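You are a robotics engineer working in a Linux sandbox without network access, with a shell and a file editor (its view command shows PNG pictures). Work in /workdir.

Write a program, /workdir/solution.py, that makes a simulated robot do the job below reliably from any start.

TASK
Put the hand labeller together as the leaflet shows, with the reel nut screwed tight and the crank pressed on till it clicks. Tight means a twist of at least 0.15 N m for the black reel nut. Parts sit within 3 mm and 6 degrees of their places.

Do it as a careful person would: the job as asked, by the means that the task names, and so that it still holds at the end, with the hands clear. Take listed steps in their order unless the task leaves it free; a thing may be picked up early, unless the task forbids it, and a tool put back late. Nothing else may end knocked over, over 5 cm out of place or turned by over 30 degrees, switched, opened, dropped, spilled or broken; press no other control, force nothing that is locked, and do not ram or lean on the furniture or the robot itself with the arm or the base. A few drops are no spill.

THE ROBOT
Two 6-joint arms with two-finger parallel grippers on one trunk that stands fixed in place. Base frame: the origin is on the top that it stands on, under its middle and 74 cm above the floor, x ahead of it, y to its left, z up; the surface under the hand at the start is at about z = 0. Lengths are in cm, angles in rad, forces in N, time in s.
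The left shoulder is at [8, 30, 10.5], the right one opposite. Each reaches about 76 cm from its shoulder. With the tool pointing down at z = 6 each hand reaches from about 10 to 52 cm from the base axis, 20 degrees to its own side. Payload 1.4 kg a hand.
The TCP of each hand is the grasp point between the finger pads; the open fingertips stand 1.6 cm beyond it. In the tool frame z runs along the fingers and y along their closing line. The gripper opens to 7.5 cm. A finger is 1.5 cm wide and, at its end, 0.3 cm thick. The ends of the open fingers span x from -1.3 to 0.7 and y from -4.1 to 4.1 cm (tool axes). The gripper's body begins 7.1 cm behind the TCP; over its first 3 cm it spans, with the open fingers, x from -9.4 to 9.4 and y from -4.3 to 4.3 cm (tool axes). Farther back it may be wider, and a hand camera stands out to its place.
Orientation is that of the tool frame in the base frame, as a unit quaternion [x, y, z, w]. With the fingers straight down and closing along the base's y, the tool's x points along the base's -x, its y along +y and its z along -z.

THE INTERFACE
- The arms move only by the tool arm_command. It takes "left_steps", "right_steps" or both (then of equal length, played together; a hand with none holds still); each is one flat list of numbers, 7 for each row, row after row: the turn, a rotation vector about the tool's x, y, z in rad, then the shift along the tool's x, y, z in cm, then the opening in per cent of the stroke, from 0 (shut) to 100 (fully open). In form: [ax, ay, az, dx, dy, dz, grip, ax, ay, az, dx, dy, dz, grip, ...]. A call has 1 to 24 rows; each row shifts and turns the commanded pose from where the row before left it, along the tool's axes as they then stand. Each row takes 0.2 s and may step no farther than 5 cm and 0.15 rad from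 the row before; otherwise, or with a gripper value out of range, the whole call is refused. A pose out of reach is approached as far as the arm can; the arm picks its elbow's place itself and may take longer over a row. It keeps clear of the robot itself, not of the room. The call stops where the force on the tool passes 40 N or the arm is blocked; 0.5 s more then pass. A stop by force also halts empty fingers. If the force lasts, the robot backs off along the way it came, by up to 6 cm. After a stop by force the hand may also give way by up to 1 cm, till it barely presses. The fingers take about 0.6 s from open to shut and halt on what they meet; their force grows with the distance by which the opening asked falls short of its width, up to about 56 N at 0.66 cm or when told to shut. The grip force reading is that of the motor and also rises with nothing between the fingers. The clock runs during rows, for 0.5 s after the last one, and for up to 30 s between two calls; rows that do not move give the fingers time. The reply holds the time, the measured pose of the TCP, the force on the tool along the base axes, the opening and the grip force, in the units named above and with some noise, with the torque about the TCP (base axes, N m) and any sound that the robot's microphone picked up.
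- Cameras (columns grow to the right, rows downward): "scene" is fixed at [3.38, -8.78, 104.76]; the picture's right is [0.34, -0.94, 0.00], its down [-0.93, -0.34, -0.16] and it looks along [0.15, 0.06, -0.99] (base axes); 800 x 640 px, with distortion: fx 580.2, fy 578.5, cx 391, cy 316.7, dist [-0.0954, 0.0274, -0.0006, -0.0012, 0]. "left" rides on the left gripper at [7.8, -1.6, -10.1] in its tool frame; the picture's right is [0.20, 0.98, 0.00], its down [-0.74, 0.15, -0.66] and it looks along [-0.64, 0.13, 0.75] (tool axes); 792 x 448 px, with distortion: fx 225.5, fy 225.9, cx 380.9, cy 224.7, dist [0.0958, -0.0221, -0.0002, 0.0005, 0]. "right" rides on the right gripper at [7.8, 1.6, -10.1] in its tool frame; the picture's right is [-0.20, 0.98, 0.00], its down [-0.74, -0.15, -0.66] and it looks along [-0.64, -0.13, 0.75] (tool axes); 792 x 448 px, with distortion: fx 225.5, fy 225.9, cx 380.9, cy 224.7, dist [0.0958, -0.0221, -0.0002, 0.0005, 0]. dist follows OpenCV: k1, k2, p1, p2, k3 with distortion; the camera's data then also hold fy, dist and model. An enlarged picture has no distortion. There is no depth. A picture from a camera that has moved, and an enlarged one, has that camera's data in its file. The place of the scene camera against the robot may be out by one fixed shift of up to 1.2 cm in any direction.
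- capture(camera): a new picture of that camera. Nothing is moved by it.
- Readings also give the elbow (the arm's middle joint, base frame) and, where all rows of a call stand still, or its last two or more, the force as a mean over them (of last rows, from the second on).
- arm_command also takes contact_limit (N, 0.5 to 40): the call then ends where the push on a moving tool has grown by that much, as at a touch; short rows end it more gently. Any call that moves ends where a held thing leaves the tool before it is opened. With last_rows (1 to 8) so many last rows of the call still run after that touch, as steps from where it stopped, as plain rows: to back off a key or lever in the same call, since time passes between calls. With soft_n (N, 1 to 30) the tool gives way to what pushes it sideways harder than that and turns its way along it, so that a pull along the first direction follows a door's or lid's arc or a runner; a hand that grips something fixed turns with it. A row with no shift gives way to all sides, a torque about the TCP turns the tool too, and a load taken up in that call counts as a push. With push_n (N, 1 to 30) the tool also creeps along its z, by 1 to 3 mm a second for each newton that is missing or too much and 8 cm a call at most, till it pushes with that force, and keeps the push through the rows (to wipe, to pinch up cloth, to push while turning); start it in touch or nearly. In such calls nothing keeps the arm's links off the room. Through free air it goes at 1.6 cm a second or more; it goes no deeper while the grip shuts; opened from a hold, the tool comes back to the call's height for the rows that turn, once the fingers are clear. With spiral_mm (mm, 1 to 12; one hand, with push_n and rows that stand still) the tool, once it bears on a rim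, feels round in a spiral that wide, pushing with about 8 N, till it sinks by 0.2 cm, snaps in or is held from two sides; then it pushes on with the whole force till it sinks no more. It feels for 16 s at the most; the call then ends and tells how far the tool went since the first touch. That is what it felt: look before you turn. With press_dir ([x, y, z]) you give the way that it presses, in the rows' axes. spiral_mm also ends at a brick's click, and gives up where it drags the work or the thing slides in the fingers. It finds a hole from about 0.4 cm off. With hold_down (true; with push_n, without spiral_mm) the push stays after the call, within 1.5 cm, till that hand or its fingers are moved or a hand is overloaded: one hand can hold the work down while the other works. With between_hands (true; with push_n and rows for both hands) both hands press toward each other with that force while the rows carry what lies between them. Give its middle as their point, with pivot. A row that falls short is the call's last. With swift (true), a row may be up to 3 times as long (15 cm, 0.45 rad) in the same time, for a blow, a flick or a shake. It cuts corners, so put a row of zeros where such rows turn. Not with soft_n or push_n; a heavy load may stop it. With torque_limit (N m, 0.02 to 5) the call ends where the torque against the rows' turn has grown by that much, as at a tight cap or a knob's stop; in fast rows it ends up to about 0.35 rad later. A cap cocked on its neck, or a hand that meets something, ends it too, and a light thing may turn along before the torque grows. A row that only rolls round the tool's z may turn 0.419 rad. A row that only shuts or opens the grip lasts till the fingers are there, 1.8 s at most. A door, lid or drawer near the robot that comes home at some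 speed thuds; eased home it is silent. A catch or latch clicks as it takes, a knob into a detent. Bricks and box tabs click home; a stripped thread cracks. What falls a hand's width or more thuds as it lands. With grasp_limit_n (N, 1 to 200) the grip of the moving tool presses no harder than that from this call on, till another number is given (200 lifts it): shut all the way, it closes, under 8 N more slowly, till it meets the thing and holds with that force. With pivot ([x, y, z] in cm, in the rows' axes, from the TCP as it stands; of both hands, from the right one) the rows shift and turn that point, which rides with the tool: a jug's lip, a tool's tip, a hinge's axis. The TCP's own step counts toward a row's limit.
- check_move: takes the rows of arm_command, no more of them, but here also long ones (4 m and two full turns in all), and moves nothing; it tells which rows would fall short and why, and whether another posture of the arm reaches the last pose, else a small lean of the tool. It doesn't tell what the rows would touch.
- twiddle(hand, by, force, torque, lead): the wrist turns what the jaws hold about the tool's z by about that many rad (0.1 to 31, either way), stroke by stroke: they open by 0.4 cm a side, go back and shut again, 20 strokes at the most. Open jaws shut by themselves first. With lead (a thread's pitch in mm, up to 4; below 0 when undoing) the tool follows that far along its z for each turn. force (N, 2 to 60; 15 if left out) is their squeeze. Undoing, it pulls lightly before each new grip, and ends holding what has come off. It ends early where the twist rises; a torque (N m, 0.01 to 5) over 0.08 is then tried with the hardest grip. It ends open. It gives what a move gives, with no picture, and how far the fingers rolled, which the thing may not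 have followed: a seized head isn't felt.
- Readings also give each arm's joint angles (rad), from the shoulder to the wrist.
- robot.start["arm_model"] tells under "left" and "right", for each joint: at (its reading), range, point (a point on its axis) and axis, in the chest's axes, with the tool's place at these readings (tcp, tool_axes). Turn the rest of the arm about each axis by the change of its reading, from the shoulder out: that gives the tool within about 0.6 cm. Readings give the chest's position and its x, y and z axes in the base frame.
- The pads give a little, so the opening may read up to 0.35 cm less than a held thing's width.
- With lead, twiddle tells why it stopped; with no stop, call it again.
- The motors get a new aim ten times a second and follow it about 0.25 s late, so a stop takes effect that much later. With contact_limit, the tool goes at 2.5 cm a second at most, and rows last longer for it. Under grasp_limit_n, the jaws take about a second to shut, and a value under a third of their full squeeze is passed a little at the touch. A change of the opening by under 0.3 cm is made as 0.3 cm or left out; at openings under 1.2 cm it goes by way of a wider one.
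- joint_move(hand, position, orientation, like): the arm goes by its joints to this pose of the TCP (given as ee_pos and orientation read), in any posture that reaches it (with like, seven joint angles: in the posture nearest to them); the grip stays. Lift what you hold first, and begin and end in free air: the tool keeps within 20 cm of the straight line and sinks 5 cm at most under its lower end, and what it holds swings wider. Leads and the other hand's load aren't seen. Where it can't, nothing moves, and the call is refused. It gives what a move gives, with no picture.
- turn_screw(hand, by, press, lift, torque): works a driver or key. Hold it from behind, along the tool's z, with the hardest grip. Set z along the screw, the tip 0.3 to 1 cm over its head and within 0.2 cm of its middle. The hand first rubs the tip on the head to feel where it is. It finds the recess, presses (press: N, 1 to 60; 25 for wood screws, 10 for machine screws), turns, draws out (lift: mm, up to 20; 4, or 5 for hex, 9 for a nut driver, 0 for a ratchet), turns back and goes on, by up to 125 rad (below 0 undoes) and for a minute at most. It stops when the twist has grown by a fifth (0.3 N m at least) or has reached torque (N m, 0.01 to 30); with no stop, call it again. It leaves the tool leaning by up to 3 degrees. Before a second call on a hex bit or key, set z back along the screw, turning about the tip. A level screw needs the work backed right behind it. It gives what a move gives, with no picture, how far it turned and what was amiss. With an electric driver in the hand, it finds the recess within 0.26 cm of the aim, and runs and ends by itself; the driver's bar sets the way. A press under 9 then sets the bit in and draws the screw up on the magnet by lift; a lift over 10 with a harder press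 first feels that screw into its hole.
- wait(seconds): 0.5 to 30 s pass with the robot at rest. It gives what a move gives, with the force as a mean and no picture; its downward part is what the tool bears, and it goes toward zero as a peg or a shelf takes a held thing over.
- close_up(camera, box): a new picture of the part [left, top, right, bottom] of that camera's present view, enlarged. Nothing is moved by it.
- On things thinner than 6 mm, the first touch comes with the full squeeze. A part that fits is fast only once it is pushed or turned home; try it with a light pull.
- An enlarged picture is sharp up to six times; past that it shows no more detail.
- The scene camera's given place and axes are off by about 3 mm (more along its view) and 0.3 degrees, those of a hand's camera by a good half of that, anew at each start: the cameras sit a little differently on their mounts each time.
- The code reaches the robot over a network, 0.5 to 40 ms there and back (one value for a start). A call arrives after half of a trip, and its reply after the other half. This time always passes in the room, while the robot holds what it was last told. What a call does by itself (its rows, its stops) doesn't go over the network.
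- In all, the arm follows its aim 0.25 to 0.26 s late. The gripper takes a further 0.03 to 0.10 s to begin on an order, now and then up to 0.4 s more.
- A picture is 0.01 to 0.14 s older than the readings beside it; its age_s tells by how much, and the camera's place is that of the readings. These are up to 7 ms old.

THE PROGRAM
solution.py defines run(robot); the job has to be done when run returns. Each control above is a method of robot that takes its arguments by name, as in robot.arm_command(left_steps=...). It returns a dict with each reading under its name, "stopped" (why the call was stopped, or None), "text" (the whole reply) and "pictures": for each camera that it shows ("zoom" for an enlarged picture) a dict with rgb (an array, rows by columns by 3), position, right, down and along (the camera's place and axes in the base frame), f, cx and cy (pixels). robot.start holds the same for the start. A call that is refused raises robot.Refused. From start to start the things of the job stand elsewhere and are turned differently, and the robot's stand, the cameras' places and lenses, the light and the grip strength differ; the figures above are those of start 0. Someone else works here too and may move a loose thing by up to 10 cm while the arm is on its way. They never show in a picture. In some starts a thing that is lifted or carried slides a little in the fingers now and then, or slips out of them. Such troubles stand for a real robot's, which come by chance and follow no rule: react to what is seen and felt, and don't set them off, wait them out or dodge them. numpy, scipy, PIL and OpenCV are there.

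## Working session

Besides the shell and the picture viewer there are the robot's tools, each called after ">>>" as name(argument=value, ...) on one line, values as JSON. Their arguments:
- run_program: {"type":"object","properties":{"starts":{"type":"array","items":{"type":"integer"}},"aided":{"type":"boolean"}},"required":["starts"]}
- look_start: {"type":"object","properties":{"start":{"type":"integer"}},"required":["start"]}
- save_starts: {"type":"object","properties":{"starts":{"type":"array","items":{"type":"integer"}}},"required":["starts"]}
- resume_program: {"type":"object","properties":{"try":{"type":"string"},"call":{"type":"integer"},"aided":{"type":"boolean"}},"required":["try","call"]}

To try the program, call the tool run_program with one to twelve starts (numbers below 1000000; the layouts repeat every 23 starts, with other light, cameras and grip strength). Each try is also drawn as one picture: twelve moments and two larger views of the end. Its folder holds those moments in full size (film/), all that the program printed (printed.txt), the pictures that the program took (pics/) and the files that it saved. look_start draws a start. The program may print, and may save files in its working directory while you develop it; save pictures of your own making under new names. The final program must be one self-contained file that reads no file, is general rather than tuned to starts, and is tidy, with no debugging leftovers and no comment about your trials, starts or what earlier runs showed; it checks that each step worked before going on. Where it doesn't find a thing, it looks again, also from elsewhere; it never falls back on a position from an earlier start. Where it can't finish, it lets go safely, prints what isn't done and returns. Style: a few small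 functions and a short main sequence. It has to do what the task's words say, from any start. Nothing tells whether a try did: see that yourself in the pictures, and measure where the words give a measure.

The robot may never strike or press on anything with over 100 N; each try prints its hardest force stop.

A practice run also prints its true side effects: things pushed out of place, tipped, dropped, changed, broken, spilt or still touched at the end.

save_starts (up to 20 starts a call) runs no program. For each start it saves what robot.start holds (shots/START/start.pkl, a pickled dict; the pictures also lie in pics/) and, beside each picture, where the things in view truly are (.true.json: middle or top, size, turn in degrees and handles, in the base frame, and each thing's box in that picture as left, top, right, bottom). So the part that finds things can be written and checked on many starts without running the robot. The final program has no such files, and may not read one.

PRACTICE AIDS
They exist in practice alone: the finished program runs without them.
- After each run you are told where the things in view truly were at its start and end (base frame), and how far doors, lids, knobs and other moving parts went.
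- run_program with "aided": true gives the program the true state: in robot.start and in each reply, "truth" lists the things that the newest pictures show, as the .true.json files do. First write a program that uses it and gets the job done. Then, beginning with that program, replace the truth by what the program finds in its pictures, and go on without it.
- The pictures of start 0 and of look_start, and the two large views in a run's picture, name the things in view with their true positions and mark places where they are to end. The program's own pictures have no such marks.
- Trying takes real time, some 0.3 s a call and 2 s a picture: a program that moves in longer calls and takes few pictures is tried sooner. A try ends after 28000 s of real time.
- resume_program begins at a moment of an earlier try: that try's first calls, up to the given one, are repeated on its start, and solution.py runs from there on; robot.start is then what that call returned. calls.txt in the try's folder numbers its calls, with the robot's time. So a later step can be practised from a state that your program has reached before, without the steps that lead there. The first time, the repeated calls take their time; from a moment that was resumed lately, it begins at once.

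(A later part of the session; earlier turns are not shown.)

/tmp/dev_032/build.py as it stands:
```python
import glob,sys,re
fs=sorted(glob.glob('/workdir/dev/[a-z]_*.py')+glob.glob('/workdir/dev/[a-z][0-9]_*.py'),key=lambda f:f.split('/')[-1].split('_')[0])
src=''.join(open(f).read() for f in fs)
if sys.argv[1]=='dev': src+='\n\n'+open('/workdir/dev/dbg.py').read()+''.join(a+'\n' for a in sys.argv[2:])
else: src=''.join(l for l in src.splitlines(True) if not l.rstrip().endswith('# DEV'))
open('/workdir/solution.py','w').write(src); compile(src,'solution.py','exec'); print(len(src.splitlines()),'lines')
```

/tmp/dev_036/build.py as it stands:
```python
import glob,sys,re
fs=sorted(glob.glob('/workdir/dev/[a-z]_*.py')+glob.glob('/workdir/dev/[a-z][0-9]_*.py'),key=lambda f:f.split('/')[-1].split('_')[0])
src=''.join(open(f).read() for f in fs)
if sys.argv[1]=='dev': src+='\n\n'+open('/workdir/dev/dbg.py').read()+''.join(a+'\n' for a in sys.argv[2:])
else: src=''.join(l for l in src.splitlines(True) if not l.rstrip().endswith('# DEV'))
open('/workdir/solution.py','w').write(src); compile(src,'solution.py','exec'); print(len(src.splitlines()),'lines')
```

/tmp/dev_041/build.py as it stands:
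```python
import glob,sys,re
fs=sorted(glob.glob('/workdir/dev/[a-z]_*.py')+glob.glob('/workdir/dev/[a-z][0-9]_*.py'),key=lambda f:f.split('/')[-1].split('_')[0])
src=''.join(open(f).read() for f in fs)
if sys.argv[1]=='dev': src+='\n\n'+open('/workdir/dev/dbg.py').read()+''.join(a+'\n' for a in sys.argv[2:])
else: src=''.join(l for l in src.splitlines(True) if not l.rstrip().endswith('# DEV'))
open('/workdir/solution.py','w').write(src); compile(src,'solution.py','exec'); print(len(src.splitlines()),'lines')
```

```bash
cd /workdir && cat dev/l_finish.py; python3 dev/build.py dev; wc -l solution.py
```

```text
# ---------------------------------------------------------------- screwing the nut tight, pressing the crank on

PITCH, TWIST = 0.125, 0.4


def widest_turn(bench, kind, at, angles, starts):
    """Arm, grasp, and first and last angle of the longest run of angles through which a part can be turned."""
    grasps = [grasp for grasp in grasps_of(kind) if grasp.tool[2, 2] < -0.8]
    bodies, runs = bench.bodies(but=bench.fitted[-1]), []
    for arm in bench.arms:
        stances = Stances(arm, at @ spin(Z, angles), grasps, APPROACH, bodies)
        for (index, grasp), start in itertools.product(enumerate(grasps), starts):
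            costs = stances.costs[index, start:start + 14]
            count = int(np.cumprod(costs < 4).sum())
            if count:
                cost = 8 * angle_between(grasp.tool[:3, 2], -Z) + grasp.cost / 4 + costs[:count].mean() - count
                q = stances.q[0, index, start:start + count]
                runs.append((cost, arm, grasp, angles[start], angles[start + count - 1], q))
    for _, arm, grasp, first, last, q in sorted(runs, key=lambda run: run[0]):
        if first != last and clearances(arm, q, bodies, grasp.width + SPARE_OPENING).min() > 0.08:
            note("turn", kind.name, arm.hand, round(first, 2), round(last, 2), fmt(grasp.tool), grasp.width)  # DEV
            return arm, grasp, first, last
    raise Trouble(f"the {kind.name} can't be turned")


def sweep(arm, angle, axis, sink=0.0, **options):
    """Turn the tool about the upright line through a point, going down by sink."""
    shares = np.linspace(0, 1, 25)[1:]
    tools = pose(axis - np.outer(shares, sink * Z), np.outer(shares, angle * Z)) @ pose(-axis) @ arm.tool
    return arm.follow(arm.model.solve(tools)[0], **options)


def close_in(bench, arm, at, grasp, heights):
    """Come down to a grasp on the part fitted last, looking at it from these heights above that; gives its pose."""
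    thing = bench.fitted[-1]
    for height in heights:
        arm.settle(lifted(at @ grasp.tool, height), 0.3)
        found = sight_on_pin(bench, arm, thing, at)
        if found.score < 0.33:
            raise Trouble(f"the {thing.kind.name} isn't where it was")
        at = found.at @ spin(unit(np.cross(found.at[2, :3], Z)), -angle_between(found.at[2, :3], Z))
    arm.settle(at @ grasp.tool, 0.12)
    return at


def hold_fast(arm, grasp, force):
    arm.grip(0, grasp_limit_n=force)
    if abs(arm.width - grasp.width) > 0.4:
        raise Trouble("the part isn't between the fingers as it should be")


def tighten(bench):
    """Screw the nut down, stroke by stroke, until two strokes running are stopped by its twist."""
    nut = bench.fitted[-1]
    arm, grasp, first, last = widest_turn(bench, NUT, bench.base @ nut.at, -np.arange(38) * 15 * DEG, range(24))
    at, sink, stops = bench.base @ nut.at @ spin(Z, first), PITCH * (first - last) / (2 * np.pi), 0
    hover(bench, arm, at @ grasp.tool, grasp.width)
    for stroke in range(int(60 / (first - last + 0.1))):
        at = close_in(bench, arm, at, grasp, [0] if stroke else [APPROACH, 0])
        hold_fast(arm, grasp, 42)
        nut.at[2, 3], start = at[2, 3] - BASE_FOOT, arm.tool
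        stopped = sweep(arm, last - first, at[:3, 3], sink + 0.05, torque_limit=TWIST)
        turned = (0.5 - turn_of(arm.tool @ inv(start))[2]) % (2 * np.pi) - 0.5
        note("stroke", stroke, stopped and stopped[:60], arm.width, round(turned, 2), arm.reply[arm.hand + "_force"], arm.reply[arm.hand + "_wrist_torque"])  # DEV
        stops = stops + 1 if "torque" in (stopped or "") and (turned < 0.4 or not stops) else 0
        arm.grip(grasp.width + SPARE_OPENING)
        if stops == 2:
            break
        sweep(arm, turned, at[:3, 3])
    rise(arm, APPROACH)
    if stops < 2 or nut.at[2, 3] > NUT_SEAT[2, 3] + 0.25:
        raise Trouble("the black nut doesn't get tight on the cover")
    nut.at = NUT_SEAT


def press_crank(bench):
    """Press on the crank, right over the shaft, with the shut fingertips until it clicks."""
    at = bench.base @ bench.fitted[-1].at
    grasps = [Grasp(lifted(poke.tool, 2.3), 0, poke.cost) for poke in pokes((0, 5, 10, 15, 20, 30))]
    cost, index, poke = cheapest([Stances(arm, at[None], grasps, APPROACH, bench.bodies()) for arm in bench.arms])
    if cost == np.inf:
        raise Trouble("the crank can't be pressed")
    arm, poke = bench.arms[index], grasps[poke]
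    note("poke", arm.hand, round(cost, 1), fmt(poke.tool))  # DEV
    hover(bench, arm, at @ poke.tool, 0)
    close_in(bench, arm, at, poke, [APPROACH, 1])
    arm.grip(0)
    arm.heard = ""
    home = arm.tool  # DEV
    for force in (10, 22, 30):
        arm.press(force)
        note("press", force, gap(home, arm.tool).round(2), arm.reply[arm.hand + '_force'], words(arm.reply)[1:])  # DEV
        if "snap" in arm.heard:
            break
    rise(arm, APPROACH)
    if "snap" not in arm.heard:
        raise Trouble("the crank doesn't click")
    bench.fitted[-1].at[2, 3] = CRANK_SEAT[2, 3]


def turn_crank(bench):
    """Turn the crank until it points as the leaflet shows."""
    crank = bench.fitted[-1]
    for _ in range(5):
        at, left = bench.base @ crank.at, turn_of(CRANK_SEAT @ inv(crank.at))[2]
        if abs(left) < 3 * DEG:
            return
        angles = np.linspace(0, left, 2 + int(abs(left) / (15 * DEG)))
        arm, grasp, _, reached = widest_turn(bench, CRANK, at, angles, [0])
        wanted = at @ spin(Z, reached)
        hover(bench, arm, at @ grasp.tool, grasp.width)
        at = close_in(bench, arm, at, grasp, [APPROACH, 0])
        hold_fast(arm, grasp, 15)
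        sweep(arm, turn_of(wanted @ inv(at))[2], at[:3, 3])
        crank.at = crank.at @ spin(Z, reached)
        let_go(arm)
        found = sight_on_pin(bench, arm, crank, wanted)
        crank.at = crank.at @ spin(Z, turn_of(found.at @ inv(wanted))[2])
    raise Trouble("the crank doesn't stay as it is turned")
2091 lines
2091 solution.py
```

>>> run_program(starts=[46,53,54,55,56,57,58,59,60,61,62,63])

```text
start 46: the program ran to its end; ended at 1036 s after 788 calls; force stops 0; side effects: none; picture: runs/045_start46/film.png
truly, at the start (base frame, cm): labeller base middle [28.6, 4.4, 4.3], turned -89.0 degrees; grey reel hub middle [28.6, 34.9, 2.1], turned 35.0 degrees; ampoule label roll middle [39.4, 22.7, 1.9], turned -20.0 degrees; red reel cover middle [11.9, 13.0, 1.1], turned 162.0 degrees; white guide roller middle [14.0, 31.3, 1.4], turned 13.0 degrees; white guide roller middle [16.1, -5.1, 2.2], turned 174.0 degrees; steel peel plate middle [41.7, -1.5, 2.5], turned -89.0 degrees; blue take-up spool middle [38.6, -21.1, 2.3], turned -54.0 degrees; black drive drum middle [39.3, -14.0, 2.8], turned -89.0 degrees; orange ampoule nest middle [9.0, -11.6, 0.8], turned 116.0 degrees; black reel nut middle [39.3, 3.4, 1.5], turned -45.0 degrees; crank middle [29.4, -30.2, 1.1], turned 23.0 degrees; labeller work board middle [30.6, 4.4, 1.0], turned -89.0 degrees; labeller leaflet middle [57.5, 3.0, 13.3], turned -90.0 degrees
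truly, at the end (base frame, cm): labeller base middle [28.6, 4.4, 4.3], turned -89.0 degrees; grey reel hub middle [29.7, 12.2, 3.6], turned -29.0 degrees; ampoule label roll middle [29.8, 12.1, 3.7], turned -34.0 degrees; red reel cover middle [29.7, 12.2, 5.6], turned -126.0 degrees; white guide roller middle [23.4, 7.9, 3.7], turned -154.0 degrees; white guide roller middle [26.8, 3.9, 3.7], turned 165.0 degrees; steel peel plate middle [24.7, 0.7, 4.0], turned -89.0 degrees; blue take-up spool middle [32.9, 4.4, 3.8], turned -23.0 degrees; black drive drum middle [31.7, -2.4, 4.3], turned -89.0 degrees; orange ampoule nest middle [24.7, -4.9, 3.1], turned -90.0 degrees; black reel nut middle [29.8, 12.2, 6.9], turned -164.0 degrees; crank middle [31.7, -4.2, 7.1], turned -90.0 degrees; labeller work board middle [30.6, 4.4, 1.0], turned -89.0 degrees
Trouble: the white roller isn't where it was
Trouble: the white roller slipped out of the fingers
Trouble: the red cover slipped out of the fingers
Trouble: the crank slipped out of the fingers

start 53: the program ran to its end; ended at 685 s after 464 calls; force stops 0; side effects: none; picture: runs/045_start53/film.png
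truly, at the start (base frame, cm): labeller base middle [28.0, 8.0, 4.3], turned -90.0 degrees; grey reel hub middle [44.4, 38.3, 2.1], turned 142.0 degrees; ampoule label roll middle [29.5, 26.5, 1.9], turned -90.0 degrees; red reel cover middle [20.7, 38.6, 1.5], turned -166.0 degrees; white guide roller middle [11.3, -0.3, 1.4], turned -114.0 degrees; white guide roller middle [8.3, -9.4, 1.4], turned -138.0 degrees; steel peel plate middle [41.0, 2.0, 2.5], turned -90.0 degrees; blue take-up spool middle [26.8, -13.0, 2.3], turned 74.0 degrees; black drive drum middle [39.4, -3.9, 2.8], turned -96.0 degrees; orange ampoule nest middle [18.0, -15.2, 1.6], turned -3.0 degrees; black reel nut middle [43.1, 10.2, 1.5], turned -161.0 degrees; crank middle [33.6, -18.1, 1.8], turned 96.0 degrees; labeller work board middle [30.0, 8.0, 1.0], turned -90.0 degrees; labeller leaflet middle [57.5, 8.0, 13.3], turned -90.0 degrees
truly, at the end (base frame, cm): labeller base middle [28.0, 8.0, 4.3], turned -90.0 degrees; grey reel hub middle [29.2, 15.8, 3.6], turned 98.0 degrees; ampoule label roll middle [29.2, 15.7, 3.7], turned -80.0 degrees; red reel cover middle [29.2, 15.8, 5.6], turned 104.0 degrees; white guide roller middle [26.2, 7.6, 3.7], turned -145.0 degrees; white guide roller middle [22.8, 11.6, 3.7], turned 177.0 degrees; steel peel plate middle [24.0, 4.4, 4.0], turned -90.0 degrees; blue take-up spool middle [32.2, 8.0, 3.8], turned 87.0 degrees; black drive drum middle [31.0, 1.2, 4.3], turned 70.0 degrees; orange ampoule nest middle [23.9, -1.2, 3.1], turned -90.0 degrees; black reel nut middle [29.2, 15.8, 6.9], turned 72.0 degrees; crank middle [31.0, -0.5, 7.1], turned -90.0 degrees

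start 54: the program ran to its end; ended at 769 s after 554 calls; force stops 0; side effects: none; picture: runs/045_start54/film.png
truly, at the start (base frame, cm): labeller base middle [33.0, -12.0, 4.3], turned -90.0 degrees; grey reel hub middle [41.5, 18.8, 2.1], turned -147.0 degrees; ampoule label roll middle [47.9, -0.1, 1.9], turned -159.0 degrees; red reel cover middle [18.9, 17.8, 1.3], turned 57.0 degrees; white guide roller middle [23.2, -21.1, 2.2], turned -75.0 degrees; white guide roller middle [15.2, -15.8, 1.4], turned 6.0 degrees; steel peel plate middle [46.0, -18.0, 2.5], turned -90.0 degrees; blue take-up spool middle [46.6, -44.7, 2.3], turned 144.0 degrees; black drive drum middle [46.5, -11.6, 2.8], turned -56.0 degrees; orange ampoule nest middle [21.0, -37.1, 1.6], turned -132.0 degrees; black reel nut middle [40.5, 6.6, 1.5], turned 149.0 degrees; crank middle [32.7, -44.4, 1.7], turned -178.0 degrees; labeller work board middle [35.0, -12.0, 1.0], turned -90.0 degrees; labeller leaflet middle [62.5, -12.0, 13.3], turned -90.0 degrees; red tape gun middle [24.9, 63.5, 2.9], turned 0.0 degrees
truly, at the end (base frame, cm): labeller base middle [33.0, -12.0, 4.3], turned -90.0 degrees; grey reel hub middle [34.2, -4.2, 3.6], turned 178.0 degrees; ampoule label roll middle [34.2, -4.2, 3.7], turned -160.0 degrees; red reel cover middle [34.2, -4.2, 5.6], turned 10.0 degrees; white guide roller middle [27.8, -8.4, 3.7], turned -63.0 degrees; white guide roller middle [31.2, -12.4, 3.7], turned 5.0 degrees; steel peel plate middle [29.0, -15.6, 4.0], turned -90.0 degrees; blue take-up spool middle [37.2, -12.0, 3.8], turned -166.0 degrees; black drive drum middle [36.0, -18.8, 4.3], turned 17.0 degrees; orange ampoule nest middle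 [29.0, -21.2, 3.1], turned -90.0 degrees; black reel nut middle [34.2, -4.2, 6.9], turned 99.0 degrees; crank middle [36.0, -20.6, 7.1], turned -90.0 degrees; labeller work board middle [35.0, -12.0, 1.0], turned -90.0 degrees
Trouble: the white roller isn't where it was

start 55: the program ran to its end; ended at 783 s after 633 calls; force stops 0; side effects: none; picture: runs/045_start55/film.png
truly, at the start (base frame, cm): labeller base middle [28.0, 13.0, 4.3], turned -90.0 degrees; grey reel hub middle [40.9, 39.8, 2.1], turned -90.0 degrees; ampoule label roll middle [42.0, 13.5, 1.9], turned 173.0 degrees; red reel cover middle [5.1, 15.7, 0.7], turned -158.0 degrees; white guide roller middle [8.5, 5.8, 1.4], turned -96.0 degrees; white guide roller middle [13.5, 6.0, 0.9], turned 90.0 degrees; steel peel plate middle [41.0, 7.0, 2.5], turned -90.0 degrees; blue take-up spool middle [31.9, -19.2, 2.3], turned 15.0 degrees; black drive drum middle [36.6, -4.0, 2.8], turned 2.0 degrees; orange ampoule nest middle [15.6, -17.7, 1.6], turned 135.0 degrees; black reel nut middle [35.6, 29.6, 1.5], turned -135.0 degrees; crank middle [29.5, -11.8, 2.8], turned -90.0 degrees; labeller work board middle [30.0, 13.0, 1.0], turned -90.0 degrees; labeller leaflet middle [57.3, 11.6, 13.3], turned -91.0 degrees
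truly, at the end (base frame, cm): labeller base middle [28.0, 13.0, 4.3], turned -90.0 degrees; grey reel hub middle [29.2, 20.8, 3.6], turned -121.0 degrees; ampoule label roll middle [29.2, 20.8, 3.7], turned -157.0 degrees; red reel cover middle [29.2, 20.8, 5.6], turned 117.0 degrees; white guide roller middle [26.2, 12.6, 3.7], turned -21.0 degrees; white guide roller middle [22.8, 16.6, 3.7], turned -60.0 degrees; steel peel plate middle [24.0, 9.4, 4.0], turned -90.0 degrees; blue take-up spool middle [32.2, 13.0, 3.8], turned 48.0 degrees; black drive drum middle [31.0, 6.2, 4.3], turned 2.0 degrees; orange ampoule nest middle [23.9, 3.8, 3.1], turned -90.0 degrees; black reel nut middle [29.2, 20.8, 6.9], turned -179.0 degrees; crank middle [31.0, 4.4, 7.1], turned -89.0 degrees

start 56: the program ran to its end; ended at 805 s after 658 calls; force stops 0; side effects: none; picture: runs/045_start56/film.png
truly, at the start (base frame, cm): labeller base middle [33.1, -10.1, 4.3], turned -90.0 degrees; grey reel hub middle [38.9, 21.4, 2.1], turned -27.0 degrees; ampoule label roll middle [39.6, 10.0, 1.9], turned 50.0 degrees; red reel cover middle [23.4, 13.2, 1.5], turned -161.0 degrees; white guide roller middle [21.7, -10.6, 2.2], turned -7.0 degrees; white guide roller middle [12.6, -16.7, 1.4], turned -79.0 degrees; steel peel plate middle [46.1, -16.2, 2.5], turned -90.0 degrees; blue take-up spool middle [38.1, -37.3, 2.3], turned -62.0 degrees; black drive drum middle [44.6, -9.9, 2.8], turned -70.0 degrees; orange ampoule nest middle [30.1, -39.6, 1.6], turned 90.0 degrees; black reel nut middle [43.7, -22.4, 1.5], turned -32.0 degrees; crank middle [41.9, -44.0, 1.5], turned 2.0 degrees; labeller work board middle [35.1, -10.1, 1.0],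 turned -90.0 degrees; labeller leaflet middle [62.3, -13.3, 13.3], turned -89.0 degrees; red tape gun middle [24.9, 63.5, 2.9], turned 0.0 degrees
truly, at the end (base frame, cm): labeller base middle [33.1, -10.1, 4.3], turned -90.0 degrees; grey reel hub middle [34.4, -2.3, 3.6], turned -61.0 degrees; ampoule label roll middle [34.4, -2.4, 3.7], turned 29.0 degrees; red reel cover middle [34.4, -2.3, 5.6], turned 169.0 degrees; white guide roller middle [31.3, -10.4, 3.7], turned -39.0 degrees; white guide roller middle [28.0, -6.4, 3.7], turned -49.0 degrees; steel peel plate middle [29.1, -13.6, 4.0], turned -90.0 degrees; blue take-up spool middle [37.3, -10.1, 3.8], turned -17.0 degrees; black drive drum middle [36.1, -16.9, 4.3], turned 82.0 degrees; orange ampoule nest middle [29.0, -19.3, 3.1], turned -91.0 degrees; black reel nut middle [34.4, -2.3, 6.9], turned -133.0 degrees; crank middle [36.1, -18.6, 7.1], turned -90.0 degrees

start 57: the program ran to its end; ended at 818 s after 558 calls; force stops 0; side effects: none; picture: runs/045_start57/film.png
truly, at the start (base frame, cm): labeller base middle [35.4, 3.2, 4.3], turned 3.0 degrees; grey reel hub middle [48.2, 29.2, 2.1], turned -161.0 degrees; ampoule label roll middle [34.5, 16.5, 1.9], turned -90.0 degrees; red reel cover middle [30.4, 28.5, 1.5], turned 60.0 degrees; white guide roller middle [15.4, -4.7, 1.4], turned -153.0 degrees; white guide roller middle [20.9, -26.3, 2.2], turned 39.0 degrees; steel peel plate middle [46.0, -8.0, 2.5], turned -90.0 degrees; blue take-up spool middle [41.0, -36.2, 2.0], turned 116.0 degrees; black drive drum middle [46.9, -21.1, 2.8], turned -63.0 degrees; orange ampoule nest middle [22.2, -13.6, 1.6], turned 175.0 degrees; black reel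 nut middle [49.7, -10.4, 1.5], turned 142.0 degrees; crank middle [33.1, -34.4, 1.7], turned 118.0 degrees; labeller work board middle [35.0, -2.0, 1.0], turned -90.0 degrees; labeller leaflet middle [62.5, -2.0, 13.3], turned -90.0 degrees
truly, at the end (base frame, cm): labeller base middle [35.4, 3.2, 4.3], turned 3.0 degrees; grey reel hub middle [27.6, 3.9, 3.6], turned 138.0 degrees; ampoule label roll middle [27.5, 3.9, 3.7], turned -116.0 degrees; red reel cover middle [27.5, 3.9, 5.6], turned 1.0 degrees; white guide roller middle [35.9, 1.4, 3.7], turned -105.0 degrees; white guide roller middle [32.1, -2.2, 3.7], turned 116.0 degrees; steel peel plate middle [39.2, -0.6, 4.0], turned 3.0 degrees; blue take-up spool middle [35.1, 7.4, 3.8], turned -175.0 degrees; black drive drum middle [42.0, 6.5, 4.3], turned -18.0 degrees; orange ampoule nest middle [44.8, -0.3, 3.1], turned 3.0 degrees; black reel nut middle [27.5, 4.0, 6.9], turned -149.0 degrees; crank middle [43.8, 6.6, 7.1], turned 2.0 degrees
Trouble: the peel plate isn't where it was

start 58: the program ran to its end; ended at 691 s after 500 calls; force stops 0; side effects: none; picture: runs/045_start58/film.png
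truly, at the start (base frame, cm): labeller base middle [33.0, -2.0, 4.3], turned -90.0 degrees; grey reel hub middle [47.8, 26.8, 2.1], turned 29.0 degrees; ampoule label roll middle [36.0, 17.9, 1.9], turned 41.0 degrees; red reel cover middle [17.2, 5.2, 1.2], turned 123.0 degrees; white guide roller middle [8.0, 15.1, 1.4], turned -167.0 degrees; white guide roller middle [26.7, -24.6, 2.2], turned -127.0 degrees; steel peel plate middle [46.0, -8.0, 2.5], turned -90.0 degrees; blue take-up spool middle [41.1, -30.2, 2.3], turned 167.0 degrees; black drive drum middle [45.8, -19.0, 2.8], turned -5.0 degrees; orange ampoule nest middle [13.9, -16.1, 0.8], turned 17.0 degrees; black reel nut middle [47.3, 3.5, 1.5], turned -160.0 degrees; crank middle [31.9, -32.6, 1.8], turned -62.0 degrees; labeller work board middle [35.0, -2.0, 1.0], turned -90.0 degrees; labeller leaflet middle [62.0, -5.0, 13.3], turned -91.0 degrees
truly, at the end (base frame, cm): labeller base middle [33.0, -2.0, 4.3], turned -90.0 degrees; grey reel hub middle [34.2, 5.8, 3.6], turned -12.0 degrees; ampoule label roll middle [34.1, 5.8, 3.7], turned 13.0 degrees; red reel cover middle [34.2, 5.8, 5.6], turned 168.0 degrees; white guide roller middle [27.8, 1.6, 3.7], turned -151.0 degrees; white guide roller middle [31.2, -2.4, 3.7], turned -81.0 degrees; steel peel plate middle [29.0, -5.6, 4.0], turned -90.0 degrees; blue take-up spool middle [37.2, -2.0, 3.8], turned -148.0 degrees; black drive drum middle [36.0, -8.8, 4.3], turned 115.0 degrees; orange ampoule nest middle [28.9, -11.2, 3.1], turned -90.0 degrees; black reel nut middle [34.2, 5.8, 6.9], turned 118.0 degrees; crank middle [36.0, -10.6, 7.1], turned -92.0 degrees

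start 59: the program ran to its end; ended at 964 s after 780 calls; force stops 0; side effects: none; picture: runs/045_start59/film.png
truly, at the start (base frame, cm): labeller base middle [33.0, -7.0, 4.3], turned -90.0 degrees; grey reel hub middle [48.3, 23.3, 2.1], turned 34.0 degrees; ampoule label roll middle [34.5, 11.5, 1.9], turned -90.0 degrees; red reel cover middle [26.1, 26.8, 1.4], turned 172.0 degrees; white guide roller middle [9.9, 6.8, 1.4], turned 21.0 degrees; white guide roller middle [20.7, -27.4, 2.2], turned -123.0 degrees; steel peel plate middle [46.0, -13.0, 2.5], turned -90.0 degrees; blue take-up spool middle [50.7, -41.2, 2.0], turned 44.0 degrees; black drive drum middle [45.2, -20.3, 2.8], turned 26.0 degrees; orange ampoule nest middle [27.7, -35.9, 1.6], turned 89.0 degrees; black reel nut middle [47.8, 6.4, 1.5], turned -49.0 degrees; crank middle [32.3, -26.7, 1.8], turned 170.0 degrees; labeller work board middle [35.0, -7.0, 1.0], turned -90.0 degrees; labeller leaflet middle [62.4, -7.4, 13.3], turned -91.0 degrees; red tape gun middle [24.9, 68.5, 2.9], turned 0.0 degrees
truly, at the end (base frame, cm): labeller base middle [33.0, -7.0, 4.3], turned -90.0 degrees; grey reel hub middle [34.2, 0.8, 3.6], turned 1.0 degrees; ampoule label roll middle [34.3, 0.7, 3.7], turned -106.0 degrees; red reel cover middle [34.2, 0.8, 5.6], turned 111.0 degrees; white guide roller middle [27.8, -3.4, 3.7], turned -12.0 degrees; white guide roller middle [31.2, -7.4, 3.7], turned -46.0 degrees; steel peel plate middle [29.0, -10.6, 4.0], turned -91.0 degrees; blue take-up spool middle [37.2, -7.0, 3.8], turned 99.0 degrees; black drive drum middle [36.0, -13.8, 4.3], turned -126.0 degrees; orange ampoule nest middle [29.0, -16.2, 3.1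], turned -89.0 degrees; black reel nut middle [34.2, 0.8, 6.9], turned -131.0 degrees; crank middle [36.1, -15.5, 7.1], turned -88.0 degrees; red tape gun middle [24.9, 68.5, 2.9], turned 0.0 degrees
Trouble: the white roller isn't where it was
Trouble: the white roller slipped out of the fingers
Trouble: the crank doesn't go on

start 60: the program ran to its end; ended at 862 s after 636 calls; force stops 0; side effects: none; picture: runs/045_start60/film.png
truly, at the start (base frame, cm): labeller base middle [32.6, -12.7, 4.3], turned -89.0 degrees; grey reel hub middle [47.8, 15.6, 2.1], turned 4.0 degrees; ampoule label roll middle [42.0, 5.7, 1.9], turned -158.0 degrees; red reel cover middle [17.3, 17.2, 1.3], turned 136.0 degrees; white guide roller middle [12.3, -2.6, 1.4], turned -36.0 degrees; white guide roller middle [11.8, -8.8, 1.4], turned -23.0 degrees; steel peel plate middle [45.7, -18.5, 2.5], turned -89.0 degrees; blue take-up spool middle [47.5, -40.8, 2.3], turned 38.0 degrees; black drive drum middle [46.8, -25.4, 2.8], turned -71.0 degrees; orange ampoule nest middle [23.4, -36.6, 1.6], turned -156.0 degrees; black reel nut middle [49.2, 5.1, 1.5], turned -97.0 degrees; crank middle [32.1, -44.9, 1.8], turned 1.0 degrees; labeller work board middle [34.6, -12.7, 1.0], turned -89.0 degrees; labeller leaflet middle [62.5, -12.0, 13.3], turned -90.0 degrees; red tape gun middle [24.9, 63.5, 2.9], turned 0.0 degrees
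truly, at the end (base frame, cm): labeller base middle [32.6, -12.7, 4.3], turned -89.0 degrees; grey reel hub middle [33.6, -4.9, 3.6], turned -21.0 degrees; ampoule label roll middle [33.6, -4.9, 3.7], turned -172.0 degrees; red reel cover middle [33.7, -4.9, 5.6], turned 104.0 degrees; white guide roller middle [27.4, -9.2, 3.7], turned -38.0 degrees; white guide roller middle [30.8, -13.2, 3.7], turned -67.0 degrees; steel peel plate middle [28.7, -16.4, 4.0], turned -89.0 degrees; blue take-up spool middle [36.8, -12.7, 3.8], turned 86.0 degrees; black drive drum middle [35.7, -19.4, 4.3], turned 144.0 degrees; orange ampoule nest middle [28.7, -22.0, 3.1], turned -89.0 degrees; black reel nut middle [33.7, -4.9, 6.9], turned -73.0 degrees; crank middle [35.7, -21.2, 7.1], turned -89.0 degrees
Trouble: the white roller isn't where it was

start 61: the program ran to its end; ended at 795 s after 564 calls; force stops 0; side effects: none; picture: runs/045_start61/film.png
truly, at the start (base frame, cm): labeller base middle [33.0, 8.0, 4.3], turned -90.0 degrees; grey reel hub middle [45.9, 34.7, 2.1], turned -66.0 degrees; ampoule label roll middle [34.5, 26.5, 1.9], turned -90.0 degrees; red reel cover middle [21.7, 34.5, 1.5], turned -21.0 degrees; white guide roller middle [12.3, 2.4, 1.4], turned 108.0 degrees; white guide roller middle [10.4, -18.7, 1.4], turned -105.0 degrees; steel peel plate middle [46.0, 2.0, 2.5], turned -90.0 degrees; blue take-up spool middle [48.9, -19.6, 2.3], turned -126.0 degrees; black drive drum middle [48.5, -10.2, 2.8], turned -7.0 degrees; orange ampoule nest middle [13.8, -9.4, 0.8], turned 157.0 degrees; black reel nut middle [45.3, 22.6, 1.5], turned 31.0 degrees; crank middle [31.3, -14.5, 1.8], turned 50.0 degrees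; labeller work board middle [35.0, 8.0, 1.0], turned -90.0 degrees; labeller leaflet middle [62.5, 8.0, 13.3], turned -90.0 degrees
truly, at the end (base frame, cm): labeller base middle [33.0, 8.0, 4.3], turned -90.0 degrees; grey reel hub middle [34.2, 15.8, 3.6], turned -111.0 degrees; ampoule label roll middle [34.1, 15.8, 3.7], turned -76.0 degrees; red reel cover middle [34.2, 15.8, 5.6], turned -117.0 degrees; white guide roller middle [31.2, 7.6, 3.7], turned -150.0 degrees; white guide roller middle [27.8, 11.6, 3.7], turned 42.0 degrees; steel peel plate middle [29.0, 4.4, 4.0], turned -90.0 degrees; blue take-up spool middle [37.2, 8.0, 3.8], turned -91.0 degrees; black drive drum middle [36.0, 1.2, 4.3], turned 155.0 degrees; orange ampoule nest middle [29.0, -1.2, 3.1], turned -90.0 degrees; black reel nut middle [34.2, 15.8, 6.9], turned 53.0 degrees; crank middle [36.0, -0.6, 7.1], turned -90.0 degrees
Trouble: the white roller slipped out of the fingers

start 62: the program ran to its end; ended at 808 s after 677 calls; force stops 0; side effects: none; picture: runs/045_start62/film.png
truly, at the start (base frame, cm): labeller base middle [28.0, -2.0, 4.3], turned -90.0 degrees; grey reel hub middle [44.5, 28.7, 2.1], turned 64.0 degrees; ampoule label roll middle [41.3, 7.8, 1.9], turned -178.0 degrees; red reel cover middle [25.5, 29.4, 1.5], turned 20.0 degrees; white guide roller middle [13.6, 15.7, 0.9], turned 87.0 degrees; white guide roller middle [10.5, 2.5, 1.4], turned -61.0 degrees; steel peel plate middle [41.0, -8.0, 2.5], turned -90.0 degrees; blue take-up spool middle [45.6, -34.6, 2.1], turned -71.0 degrees; black drive drum middle [42.0, -16.5, 2.8], turned -115.0 degrees; orange ampoule nest middle [16.8, -4.5, 1.6], turned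 111.0 degrees; black reel nut middle [31.3, 17.9, 1.5], turned 47.0 degrees; crank middle [27.3, -35.7, 1.5], turned -160.0 degrees; labeller work board middle [30.0, -2.0, 1.0], turned -90.0 degrees; labeller leaflet middle [56.8, 0.0, 13.3], turned -90.0 degrees
truly, at the end (base frame, cm): labeller base middle [28.0, -2.0, 4.3], turned -90.0 degrees; grey reel hub middle [29.2, 5.8, 3.6], turned 16.0 degrees; ampoule label roll middle [29.1, 5.8, 3.7], turned 155.0 degrees; red reel cover middle [29.2, 5.8, 5.6], turned -41.0 degrees; white guide roller middle [22.8, 1.6, 3.7], turned -76.0 degrees; white guide roller middle [26.2, -2.4, 3.7], turned -106.0 degrees; steel peel plate middle [24.0, -5.6, 4.0], turned -90.0 degrees; blue take-up spool middle [32.2, -2.0, 3.8], turned -28.0 degrees; black drive drum middle [31.0, -8.8, 4.3], turned 170.0 degrees; orange ampoule nest middle [24.0, -11.2, 3.1], turned -91.0 degrees; black reel nut middle [29.2, 5.8, 6.9], turned -91.0 degrees; crank middle [30.9, -10.6, 7.1], turned -91.0 degrees

start 63: the program ran to its end; ended at 736 s after 569 calls; force stops 0; side effects: none; picture: runs/045_start63/film.png
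truly, at the start (base frame, cm): labeller base middle [33.0, 8.0, 4.3], turned -90.0 degrees; grey reel hub middle [48.3, 37.2, 2.1], turned 176.0 degrees; ampoule label roll middle [34.5, 26.5, 1.9], turned -90.0 degrees; red reel cover middle [14.5, 6.2, 0.7], turned -51.0 degrees; white guide roller middle [13.3, 29.5, 1.4], turned -113.0 degrees; white guide roller middle [17.3, -2.8, 1.4], turned 53.0 degrees; steel peel plate middle [46.0, 2.0, 2.5], turned -90.0 degrees; blue take-up spool middle [47.5, -17.1, 2.3], turned -114.0 degrees; black drive drum middle [48.4, 20.3, 2.8], turned 114.0 degrees; orange ampoule nest middle [29.2, -20.3, 1.6], turned -145.0 degrees; black reel nut middle [46.7, 28.9, 1.5], turned 34.0 degrees; crank middle [37.7, -16.0, 1.8], turned 112.0 degrees; labeller work board middle [35.0, 8.0, 1.0], turned -90.0 degrees; labeller leaflet middle [62.5, 8.0, 13.3], turned -90.0 degrees
truly, at the end (base frame, cm): labeller base middle [33.0, 8.0, 4.3], turned -90.0 degrees; grey reel hub middle [34.2, 15.8, 3.6], turned 134.0 degrees; ampoule label roll middle [34.1, 15.8, 3.7], turned -112.0 degrees; red reel cover middle [34.2, 15.8, 5.6], turned -19.0 degrees; white guide roller middle [27.8, 11.6, 3.7], turned -52.0 degrees; white guide roller middle [31.2, 7.6, 3.7], turned 129.0 degrees; steel peel plate middle [29.0, 4.4, 4.0], turned -90.0 degrees; blue take-up spool middle [37.2, 8.0, 3.8], turned -83.0 degrees; black drive drum middle [36.0, 1.2, 4.3], turned -128.0 degrees; orange ampoule nest middle [28.9, -1.2, 3.1], turned -90.0 degrees; black reel nut middle [34.2, 15.8, 6.9], turned -62.0 degrees; crank middle [36.0, -0.6, 7.1], turned -91.0 degrees
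Trouble: the white roller isn't where it was
```

```bash
cd /workdir && python3 dev/build.py final && cp solution.py fallback_045.py && cat /tmp/l.sh && grep -n "TROUBLE" runs/045_start59/log.txt runs/045_start57/log.txt runs/045_start46/log.txt runs/045_start61/log.txt | cut -c1-200
```

```text
1900 lines
#!/bin/bash
# l.sh RUN from to [exclude]
awk -v a=$2 -v b=$3 '{n=substr($1,2)+0} n>=a && n<=b' /workdir/runs/$1/log.txt | grep -v "${4:-travel\|mount}" | sed 's/stopped in row \([0-9]*\).*tool got/STOP\1/; s/  */ /g; s/\[ /[/g; s/ \]/]/g; s/-0\. /0 /g; s/0\. /0 /g; s/ r[0-9]*\]/]/' | cut -c1-${5:-190}
runs/045_start59/log.txt:79:[67 t77 r106] TROUBLE the white roller isn't where it was
runs/045_start59/log.txt:127:[126 t146 r208] TROUBLE the white roller slipped out of the fingers
runs/045_start59/log.txt:436:[715 t861 r1153] TROUBLE the crank doesn't go on
runs/045_start57/log.txt:121:[147 t190 r245] TROUBLE the peel plate isn't where it was
runs/045_start46/log.txt:161:[173 t199 r345] TROUBLE the white roller isn't where it was
runs/045_start46/log.txt:245:[281 t282 r485] TROUBLE the white roller slipped out of the fingers
runs/045_start46/log.txt:353:[444 t481 r683] TROUBLE the red cover slipped out of the fingers
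runs/045_start46/log.txt:484:[685 t878 r1148] TROUBLE the crank slipped out of the fingers
runs/045_start61/log.txt:79:[73 t110 r141] TROUBLE the white roller slipped out of the fingers
```

```bash
cd /workdir && python3 dev/summ.py 045 2>&1 | cut -c1-220 | head -70
```

```text
045_start46 [787 t1031 r1323  | 58 roller 1.0r l10F..D.84<rest> | 171 roller 12.8r l82 HALT<rest> [173 the white roller isn't where it was] | 268 roller 23.1l l38. [281 the white roller slipped out of the fingers] | 298 
045_start53 [463 t680 r870  | 52 roller 1.1r l10...D.86 | 77 roller 1.2l l0...dd.84 | 105 nest 1.4r l0...D.80 | 127 plate 1.7r l20.F.DD.62 | 154 hub 1.2l l10...d.70 | 176 roll 1.1l l0...d.77 | 198 cover 1.2l l10...D.72 |
045_start54 [552 t762 r972  | 53 roller 1.0r l0...D.84 | 78 roller 1.0r l0<rest> [80 the white roller isn't where it was] | 95 roller 1.0r l0...D.83 | 132 nest 2.3r l10...d.79 | 153 plate 1.8r l10...ddDD.55 | 186 hub 1.5
045_start55 [632 t781 r1093  | 102 roller 0.8l l0...dd.79 | 189 roller 12.0l l94 HALT..d | 210 roller 5.0l l45...DeD.81 | 235 nest 2.7l l20...D.78 | 258 plate 1.4l l10F..dddddDD.68 | 293 hub 1.1l l10...d.78 | 318 roll 1.
045_start56 [656 t798 r1032  | 53 roller 0.9r l0...D.85 | 76 roller 1.0r l0...DeD.84 | 149 nest 7.4r l0 HALT..d | 170 nest 2.0r l0...d.80 | 194 plate 1.6r l10...ddDD.62 | 225 hub 1.5l l20...dd.73 | 252 roll 1.6l l20...dd
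045_start57 [558 t818 r1027  | 51 roller 1.1l l10...D.85 | 78 roller 1.3r l10...D.85 | 103 nest 3.9r l10FF.dd.D.78 | 140 plate 3.1l l38 [147 the peel plate isn't where it was] | 156 plate 4.5r l20...dDD.71.70 | 183 hub 1
045_start58 [499 t686 r863  | 52 roller 1.0r l10...D.83 | 75 roller 0.9l l0...D.85 | 104 nest 3.1r l10...D.79 | 133 plate 1.8r l20...ddddDD.51 | 168 hub 1.1l l10...D.71 | 190 roll 1.1l l10...dD.70 | 217 cover 1.0l l10...
045_start59 [778 t958 r1249  | 63 roller 1.1r l10<rest> [67 the white roller isn't where it was] | 91 roller 1.2r l10...D.82 | 114 roller 1.2l l10. [126 the white roller slipped out of the fingers] | 145 roller 1.1r l10.
045_start60 [635 t858 r1047  | 57 roller 1.0r l10<rest> [60 the white roller isn't where it was] | 71 roller 1.0r l10...dD.85 | 102 roller 1.1r l0...dd.83 | 128 nest 1.5r l0...D.79 | 150 plate 2.3r l10...ddDD.60.35 | 182
045_start61 [563 t792 r1011  | 62 roller 0.9l l0 [73 the white roller slipped out of the fingers] | 91 roller 0.9l l0...D.83 | 124 roller 2.6r l10...ddd.d.dd.D.83 | 187 nest 1.6l l0...D.79 | 212 plate 1.9l l20...DD.71 | 
045_start62 [676 t803 r1074 <rest> | 82 roller 1.1r l10...d.83 | 243 roller 12.3l l94 HALT..d | 264 roller 5.8l l45...D.84 | 291 nest 2.6l l0...D.75 | 319 plate 1.6r l10...DD.63 | 348 hub 1.3l l10...d.72 | 374 roll 1.3l 
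045_start63 [568 t734 r935  | 84 roller 1.1l l10...D.82 | 110 roller 7.0l l30<rest> [112 the white roller isn't where it was] | 123 roller 4.7l l30...D.82 | 146 nest 1.8r l0...D.81 | 170 plate 2.4l l30F..ddDD.73 | 199 hu
```

```bash
cd /workdir && bash /tmp/l.sh 045_start59 600 760 "travel\|mount\|spot" 200 | head -120
```

```text
[602 t749] measure crank flat 0.50 free 0.62 seen 87 sunk 0.00 [15.17 -9.3 0.9] free-flat [-0.05 -0.03 0.02 0.03 -0.04 0.03] 
[602 t749] measure crank flat 0.49 free 0.54 seen 90 sunk 0.00 [15.17 -9.23 1.01] free-flat [-0.04 -0.03 0.03 0.06 -0.09 -0.01] 
[602 t749] plan crank cost 9.1 left lean 52 grip 5.7 seat tilt 45
[604 t760] measure crank flat 0.51 free 0.60 seen 90 sunk 0.00 [15.1 -9.34 0.84] free-flat [-0.08 -0.03 0.03 0.04 -0.07 0.02] 
[604 t760] measure crank flat 0.50 free 0.60 seen 90 sunk 0.00 [15.1 -9.35 0.84] free-flat [-0.08 -0.03 0.03 0.04 -0.07 0.03] 
[606 t762] measure crank flat 0.46 free 0.50 seen 94 sunk 0.00 [15.04 -9.25 1.03] free-flat [-0.08 -0.03 0.02 0.04 -0.05 0.07] 
[609 t765] measure crank flat 0.58 free 0.40 seen 87 sunk 0.00 [15.04 -9.31 1.03] free-flat [-0.08 -0.02 0.02 0.03 -0.02 0.09] 
[610 t767] gripped 5.64 32.8 [-0.02 0 0 -0.01 0.22 -0.03]
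[612 t769] load plain 0.59 free 0.60 seen 76 w 5.64 plain [-0.01 0 0.01 -0.03 -0.02 -0.04] free [-0.02 0 0.01 -0.02 -0.01 -0.06] 
[615 t774] load plain 0.48 free 0.55 seen 100 w 5.61 plain [0 -0.01 0.01 -0.04 -0.02 -0.09] free [0.02 -0.07 0.02 -0.08 -0.08 -0.16] 
[615 t774] sight left score 0.63 seen 1051 reach 0.5 chi 3 [-0.02 -0.06 -0.] [-0.3 0.2 0.]
[619 t777] load plain 0.54 free 0.56 seen 96 w 5.61 plain [0 0 0 0.01 -0.01 -0.] free [0 0.01 0.01 0.03 -0.02 -0.02] 
[619 t777] sight left score 0.64 seen 958 reach 0.5 chi 2 [-0.05 -0.04 0.05] [-0.2 0 0.1]
[627 t785] down 8 False [0.01 -0.02 -0.01 0.14 -0.02 0.72] [-0.7, 1.9, 4.6]
[628 t786] eased [0.01 -0.02 -0.01 0.09 0 0.81] [-0.8, 2.2, -1.2]
[629 t787] down 8 False [0.01 -0.02 0 0.12 0 0.68] [0.5, 0.7, 5.4]
[630 t788] eased [0 -0.01 0 0.06 0.02 0.77] [0.0, -2.9, 2.0]
[634 t790] load plain 0.55 free 0.55 seen 99 w 5.61 plain [0 0 0 0.01 -0.01 -0.] free [0.01 0.01 0.01 0.04 -0.03 -0.03] 
[634 t790] sight left score 0.65 seen 1006 reach 0.5 chi 2 [0.04 -0.06 0.07] [-0.1 0 0.]
[637 t794] down 8 False [0.01 -0.04 0 0.18 0.07 0.78] [0.0, -5.0, 5.9]
[638 t795] eased [0.01 -0.03 0 0.11 0.07 0.82] [-0.4, 0.5, -0.6]
[639 t796] down 8 False [0.01 -0.02 0 0.11 0.08 0.67] [-0.2, 2.9, 3.3]
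[640 t797] eased [0 0 0 0.02 -0.05 0.67] [-0.1, 4.7, -0.6]
[644 t799] load plain 0.55 free 0.55 seen 99 w 5.61 plain [0 0 0 0.01 -0.01 -0.01] free [0.01 0.01 0.01 0.03 -0.03 -0.02] 
[644 t799] sight left score 0.65 seen 1014 reach 0.5 chi 2 [0 -0.07 -0.01] [-0.1 0.1 -0.]
[651 t807] down 8 True [0.02 -0.04 -0.01 0.21 0.12 0.98] [-1.0, 2.4, -0.3]
[652 t808] down 8 True [0.03 -0.03 0 0.19 0.1 0.94] [0.2, 0.5, 1.4]
[656 t810] load plain 0.54 free 0.55 seen 99 w 5.61 plain [0 0 0 0.01 -0.01 -0.] free [0.01 0.01 0.01 0.04 -0.02 -0.03] 
[656 t810] sight left score 0.66 seen 1003 reach 0.5 chi 2 [-0.01 0.02 0.07] [-0.1 0 0.1]
[659 t814] down 8 False [0.01 -0.03 0 0.14 0.02 0.69] [-0.7, 3.3, 4.4]
[660 t815] eased [0 -0.01 -0.01 0.09 -0.04 0.8] [-0.5, 3.8, -0.3]
[661 t816] down 8 False [0.01 -0.02 0 0.14 0.02 0.65] [-0.4, -0.7, 6.5]
[662 t817] eased [0.01 -0.02 0 0.1 0.02 0.75] [-0.1, -0.4, 0.1]
[667 t820] load plain 0.56 free 0.57 seen 96 w 5.61 plain [0 0 0 0.01 -0.01 -0.01] free [0 0.01 0.01 0.03 -0.03 -0.03] 
[667 t820] sight left score 0.65 seen 986 reach 0.5 chi 1 [0.01 -0.03 0.03] [0 0 -0.1]
[674 t827] down 8 False [0.01 -0.04 0 0.1 0.09 1.03] [-2.3, 1.8, 4.8]
[675 t828] eased [0 -0.03 0 0.06 0.03 1.25] [0.2, 0.5, 0.9]
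[676 t829] down 8 True [0 -0.04 0 0.1 0.1 1.22] [-0.3, 3.0, -0.8]
[680 t831] load plain 0.55 free 0.56 seen 99 w 5.61 plain [0 0 0 0.01 -0.01 -0.01] free [0.01 0.01 0.01 0.03 -0.03 -0.03] 
[680 t831] sight left score 0.65 seen 1009 reach 0.5 chi 1 [-0.02 -0.01 0.05] [-0.1 0 0.]
[686 t837] down 8 False [0.01 -0.02 0 0.11 0.07 0.66] [-1.6, -1.7, 6.1]
[687 t838] eased [0.01 -0.01 0 0.07 0.03 0.75] [-0.2, 3.7, -0.1]
[688 t839] down 8 True [0.01 -0.02 0 0.09 0.06 0.78] [0.1, -1.8, 0.8]
[692 t841] load plain 0.55 free 0.56 seen 99 w 5.61 plain [0 0 0 0.01 -0.01 -0.] free [0.01 0.01 0.01 0.03 -0.03 -0.02] 
[692 t841] sight left score 0.65 seen 1012 reach 0.5 chi 0 [0.02 -0.02 -0.01] [0 0 -0.]
[700 t848] down 8 True [0 -0.06 0 0.16 0.09 1.35] [-0.8, 4.1, 0.2]
[703 t849] load plain 0.45 free 0.62 seen 100 w 5.61 plain [-0.01 -0.01 0 -0.06 -0.01 -0.02] free [0.01 -0.07 0 -0.17 -0.02 0.02] 
[703 t849] sight left score 0.66 seen 989 reach 0.5 chi 2 [-0.03 -0.01 -0.05] [-0.1 0.1 0.]
[710 t857] down 8 True [0.01 -0.05 0 0.15 0.11 1.29] [-0.1, 3.4, 1.1]
[713 t858] load plain 0.59 free 0.59 seen 103 w 5.61 plain [0 0 0 0 0 -0.01] free [0 0 0 0 0 -0.01] 
[713 t858] sight left score 0.64 seen 934 reach 0.5 chi 9 [-0.09 0.11 -0.03] [-0.1 0 0.2]
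[715 t861] down 8 True [0 -0.02 0.01 0.06 0.06 1.32] [0.4, 3.9, -0.2]
[715 t861] TROUBLE the crank doesn't go on
[719 t865] park left 1 [0.23 0.2 0.26]
[721 t871] park right 0 [0 0 0 0 0.03 0 0 0.01]
[723 t871] base [33.09 -7. 1.1] [0.1 -0.3 -89.8] 0.46
[726 t876] load plain 0.63 free 0.65 seen 84 w 5.61 plain [0 0 0 -0.01 0 0.] free [0 -0.02 -0.01 -0.06 0.01 0.06] 
[727 t878] aside crank 0.0 [26.83 12.35 1.98] [43.4 104.8 97.7]
[728 t879] down 6 True [-0.01 0 0 -0.03 -0.1 0.07] [-0.8, 0.9, 1.8]
[730 t882] plan crank cost 7.7 left lean 59 grip 5.7 seat tilt 35
[733 t889] measure crank flat 0.55 free 0.57 seen 136 sunk 0.00 [26.88 14.83 1.73] free-flat [-0.03 -0.04 0 0 0.01 0.14] 
[733 t889] measure crank flat 0.55 free 0.58 seen 136 sunk 0.00 [26.88 14.83 1.73] free-flat [-0.03 -0.04 0 0 0.01 0.16] 
[735 t892] measure crank flat 0.57 free 0.61 seen 130 sunk 0.00 [26.9 14.8 1.72] free-flat [-0.02 -0.03 0 0 0.01 0.12] 
[737 t894] measure crank flat 0.58 free 0.62 seen 129 sunk 0.00 [26.92 14.82 1.73] free-flat [-0.02 -0.03 0 0 0.01 0.1] 
[738 t896] gripped 5.61 32.6 [0.01 0 0.01 0 -0.09 -0.08]
[740 t898] load plain 0.57 free 0.56 seen 105 w 5.61 plain [0 0 0.01 0 0.01 -0.03] free [0.01 -0.01 0.02 0.02 0.01 -0.06] 
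[744 t904] load plain 0.62 free 0.63 seen 74 w 5.61 plain [0 0 0.01 0 0.01 -0.02] free [0.01 -0.01 0.01 0 0.01 -0.03] 
[744 t904] sight left score 0.60 seen 747 reach 2.2 chi 2 [-0.14 0.05 -0.04] [-0.2 0.1 0.]
[747 t906] load plain 0.58 free 0.60 seen 79 w 5.61 plain [0 0 0.01 0 0.01 -0.01] free [0.01 -0.01 0.02 0.01 0 -0.04] 
[747 t906] sight left score 0.55 seen 906 reach 0.5 chi 1 [-0.02 -0.02 -0.02] [-0.1 0 0.]
[749 t910] down 8 False [-0.01 -0.01 0 0.02 -0.15 0.01] [0.3, -0.7, 2.2]
[752 t913] on pin crank 0.60 [0 0 -0.03 -0.1 -0.11 0.1] 
[752 t913] askew 0.65 merit 22.1 24.0 length 58 [-0.01 0.01 -0.05 -0.23 -0.07 0.13]
[752 t913] poke right 2.3 [0 0 3.88] [166.3 68.9 -0.]
[755 t924] on pin crank 0.71 [0 -0.01 -0.01 -0.1 -0.14 -0.01] 
[757 t925] on pin crank 0.69 [-0.02 -0.02 0 -0.01 0.03 -0.05] 
```

```bash
cd /workdir && bash /tmp/l.sh 045_start57 135 185 "travel\|mount" 220 | head -50
```

```text
[137 t171] down 8 False [0 0.01 0 -0.07 -0.04 -0.08] [-1.1, -1.5, -0.6]
[140 t174] on pin orange nest 0.78 [0.01 0 0 0.03 0 -0.05] 
[140 t174] askew 0.77 merit 35.5 35.5 length 67 [0.02 -0.01 0 0.05 0.02 -0.02]
[140 t174] plan peel plate cost 3.1 left lean 38 grip 0.3 seat tilt 38
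[145 t187] measure peel plate flat 0.75 free 0.74 seen 67 sunk 0.00 [46.19 -7.74 2.38] free-flat [0 0 0 0.01 -0.09 -0.06] 
[145 t187] measure peel plate flat 0.28 free 0.32 seen 45 sunk 0.00 [48.6 -10.4 0.97] free-flat [-0.09 -0.05 -0.08 -0.13 0 -0.09] 
[147 t190] measure peel plate flat 0.30 free 0.29 seen 71 sunk 0.09 [46.29 -7.69 2.44] free-flat [0 0 0 0.01 -0.09 -0.07] 
[147 t190] TROUBLE the peel plate isn't where it was
[151 t195] park left 0 [0 0.14 0 0.05 0.05 0.01 0.03 0.17]
[152 t200] park right 0 [0 0.1 0 0.03 0.03 0 0.02 0.19]
[154 t200] base [35.45 3.3 1.12] [0 -0.6 3.3] 0.61
[156 t200] plate 0.63 [0.17 -0.07 -0.] [0.1 -0.1 -0.1] 
[156 t200] changed 0.04797026304823438
[156 t200] plan peel plate cost 4.5 right lean 20 grip 3.0 seat tilt 20
[158 t205] measure peel plate flat 0.75 free 0.71 seen 55 sunk 0.00 [46.11 -7.98 2.36] free-flat [0 0.05 0 -0.09 0 -0.07] 
[158 t205] measure peel plate flat 0.72 free 0.53 seen 24 sunk 0.00 [47.07 -8.16 0.99] free-flat [0.01 0.08 0.01 -0.01 -0.01 0.12] 
[160 t208] measure peel plate flat 0.78 free 0.69 seen 74 sunk 0.00 [46.1 -7.92 2.37] free-flat [0 0.04 0 -0.04 -0.04 -0.08] 
[162 t210] measure peel plate flat 0.81 free 0.74 seen 79 sunk 0.00 [46.1 -8.02 2.37] free-flat [0 0.03 0 -0.01 -0.01 -0.05] 
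[163 t213] gripped 2.89 33.3 [0 -0.01 0 -0.01 -0.13 -0.01]
[165 t214] load plain 0.78 free 0.79 seen 81 w 2.89 plain [0.01 -0.01 0 -0.07 -0.04 -0.09] free [0.02 -0.02 0 -0.06 -0.05 -0.11] 
[168 t218] load plain 0.69 free 0.70 seen 66 w 2.89 plain [0.01 -0.01 -0.01 -0.08 -0.03 -0.03] free [0.01 0 -0.01 -0.1 -0.04 0.] 
[168 t218] sight right score 0.70 seen 1352 reach 2.2 chi 0 [-0.07 0.06 0.01] [0.1 -0.1 -0.]
[171 t221] load plain 0.77 free 0.73 seen 77 w 2.89 plain [0.01 0 -0.01 -0.02 -0.04 -0.07] free [0.02 0.02 0 -0.05 -0.05 -0.] 
[171 t221] sight right score 0.69 seen 1185 reach 0.5 chi 2 [0.08 -0.04 0.03] [0.1 -0.1 -0.1]
[175 t226] down 6 True [0 0 0 -0.13 -0.01 0.62] [-1.0, -1.9, -0.9]
[176 t227] down 6 False [0 0 -0.01 0.03 0.07 -0.05] [0.0, 1.3, 0.9]
[177 t230] corner -0.08 [0 -0.01 0 0.04 0.04 -0.15] [-3.9, -1.7, -1.8]
[178 t231] down 8 False [0.01 0 0 0.05 0.04 -0.09] [0.5, 1.7, 1.9]
[181 t234] on pin peel plate 0.71 [-0.03 0 -0.01 0.05 0.04 -0.14] 
[181 t234] askew 0.76 merit 12.1 13.6 length 25 [-0.11 0 0.01 0.03 -0.18 -0.19]
[183 t239] on pin peel plate 0.70 [0 0.02 -0.01 0.01 -0.1 0.15] 
[183 t239] askew 0.75 merit 15.0 15.7 length 30 [0 0.01 -0.01 0.05 -0.12 0.08]
[183 t239] plan grey hub cost 1.1 left lean 10 grip 2.4 seat tilt 11
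```

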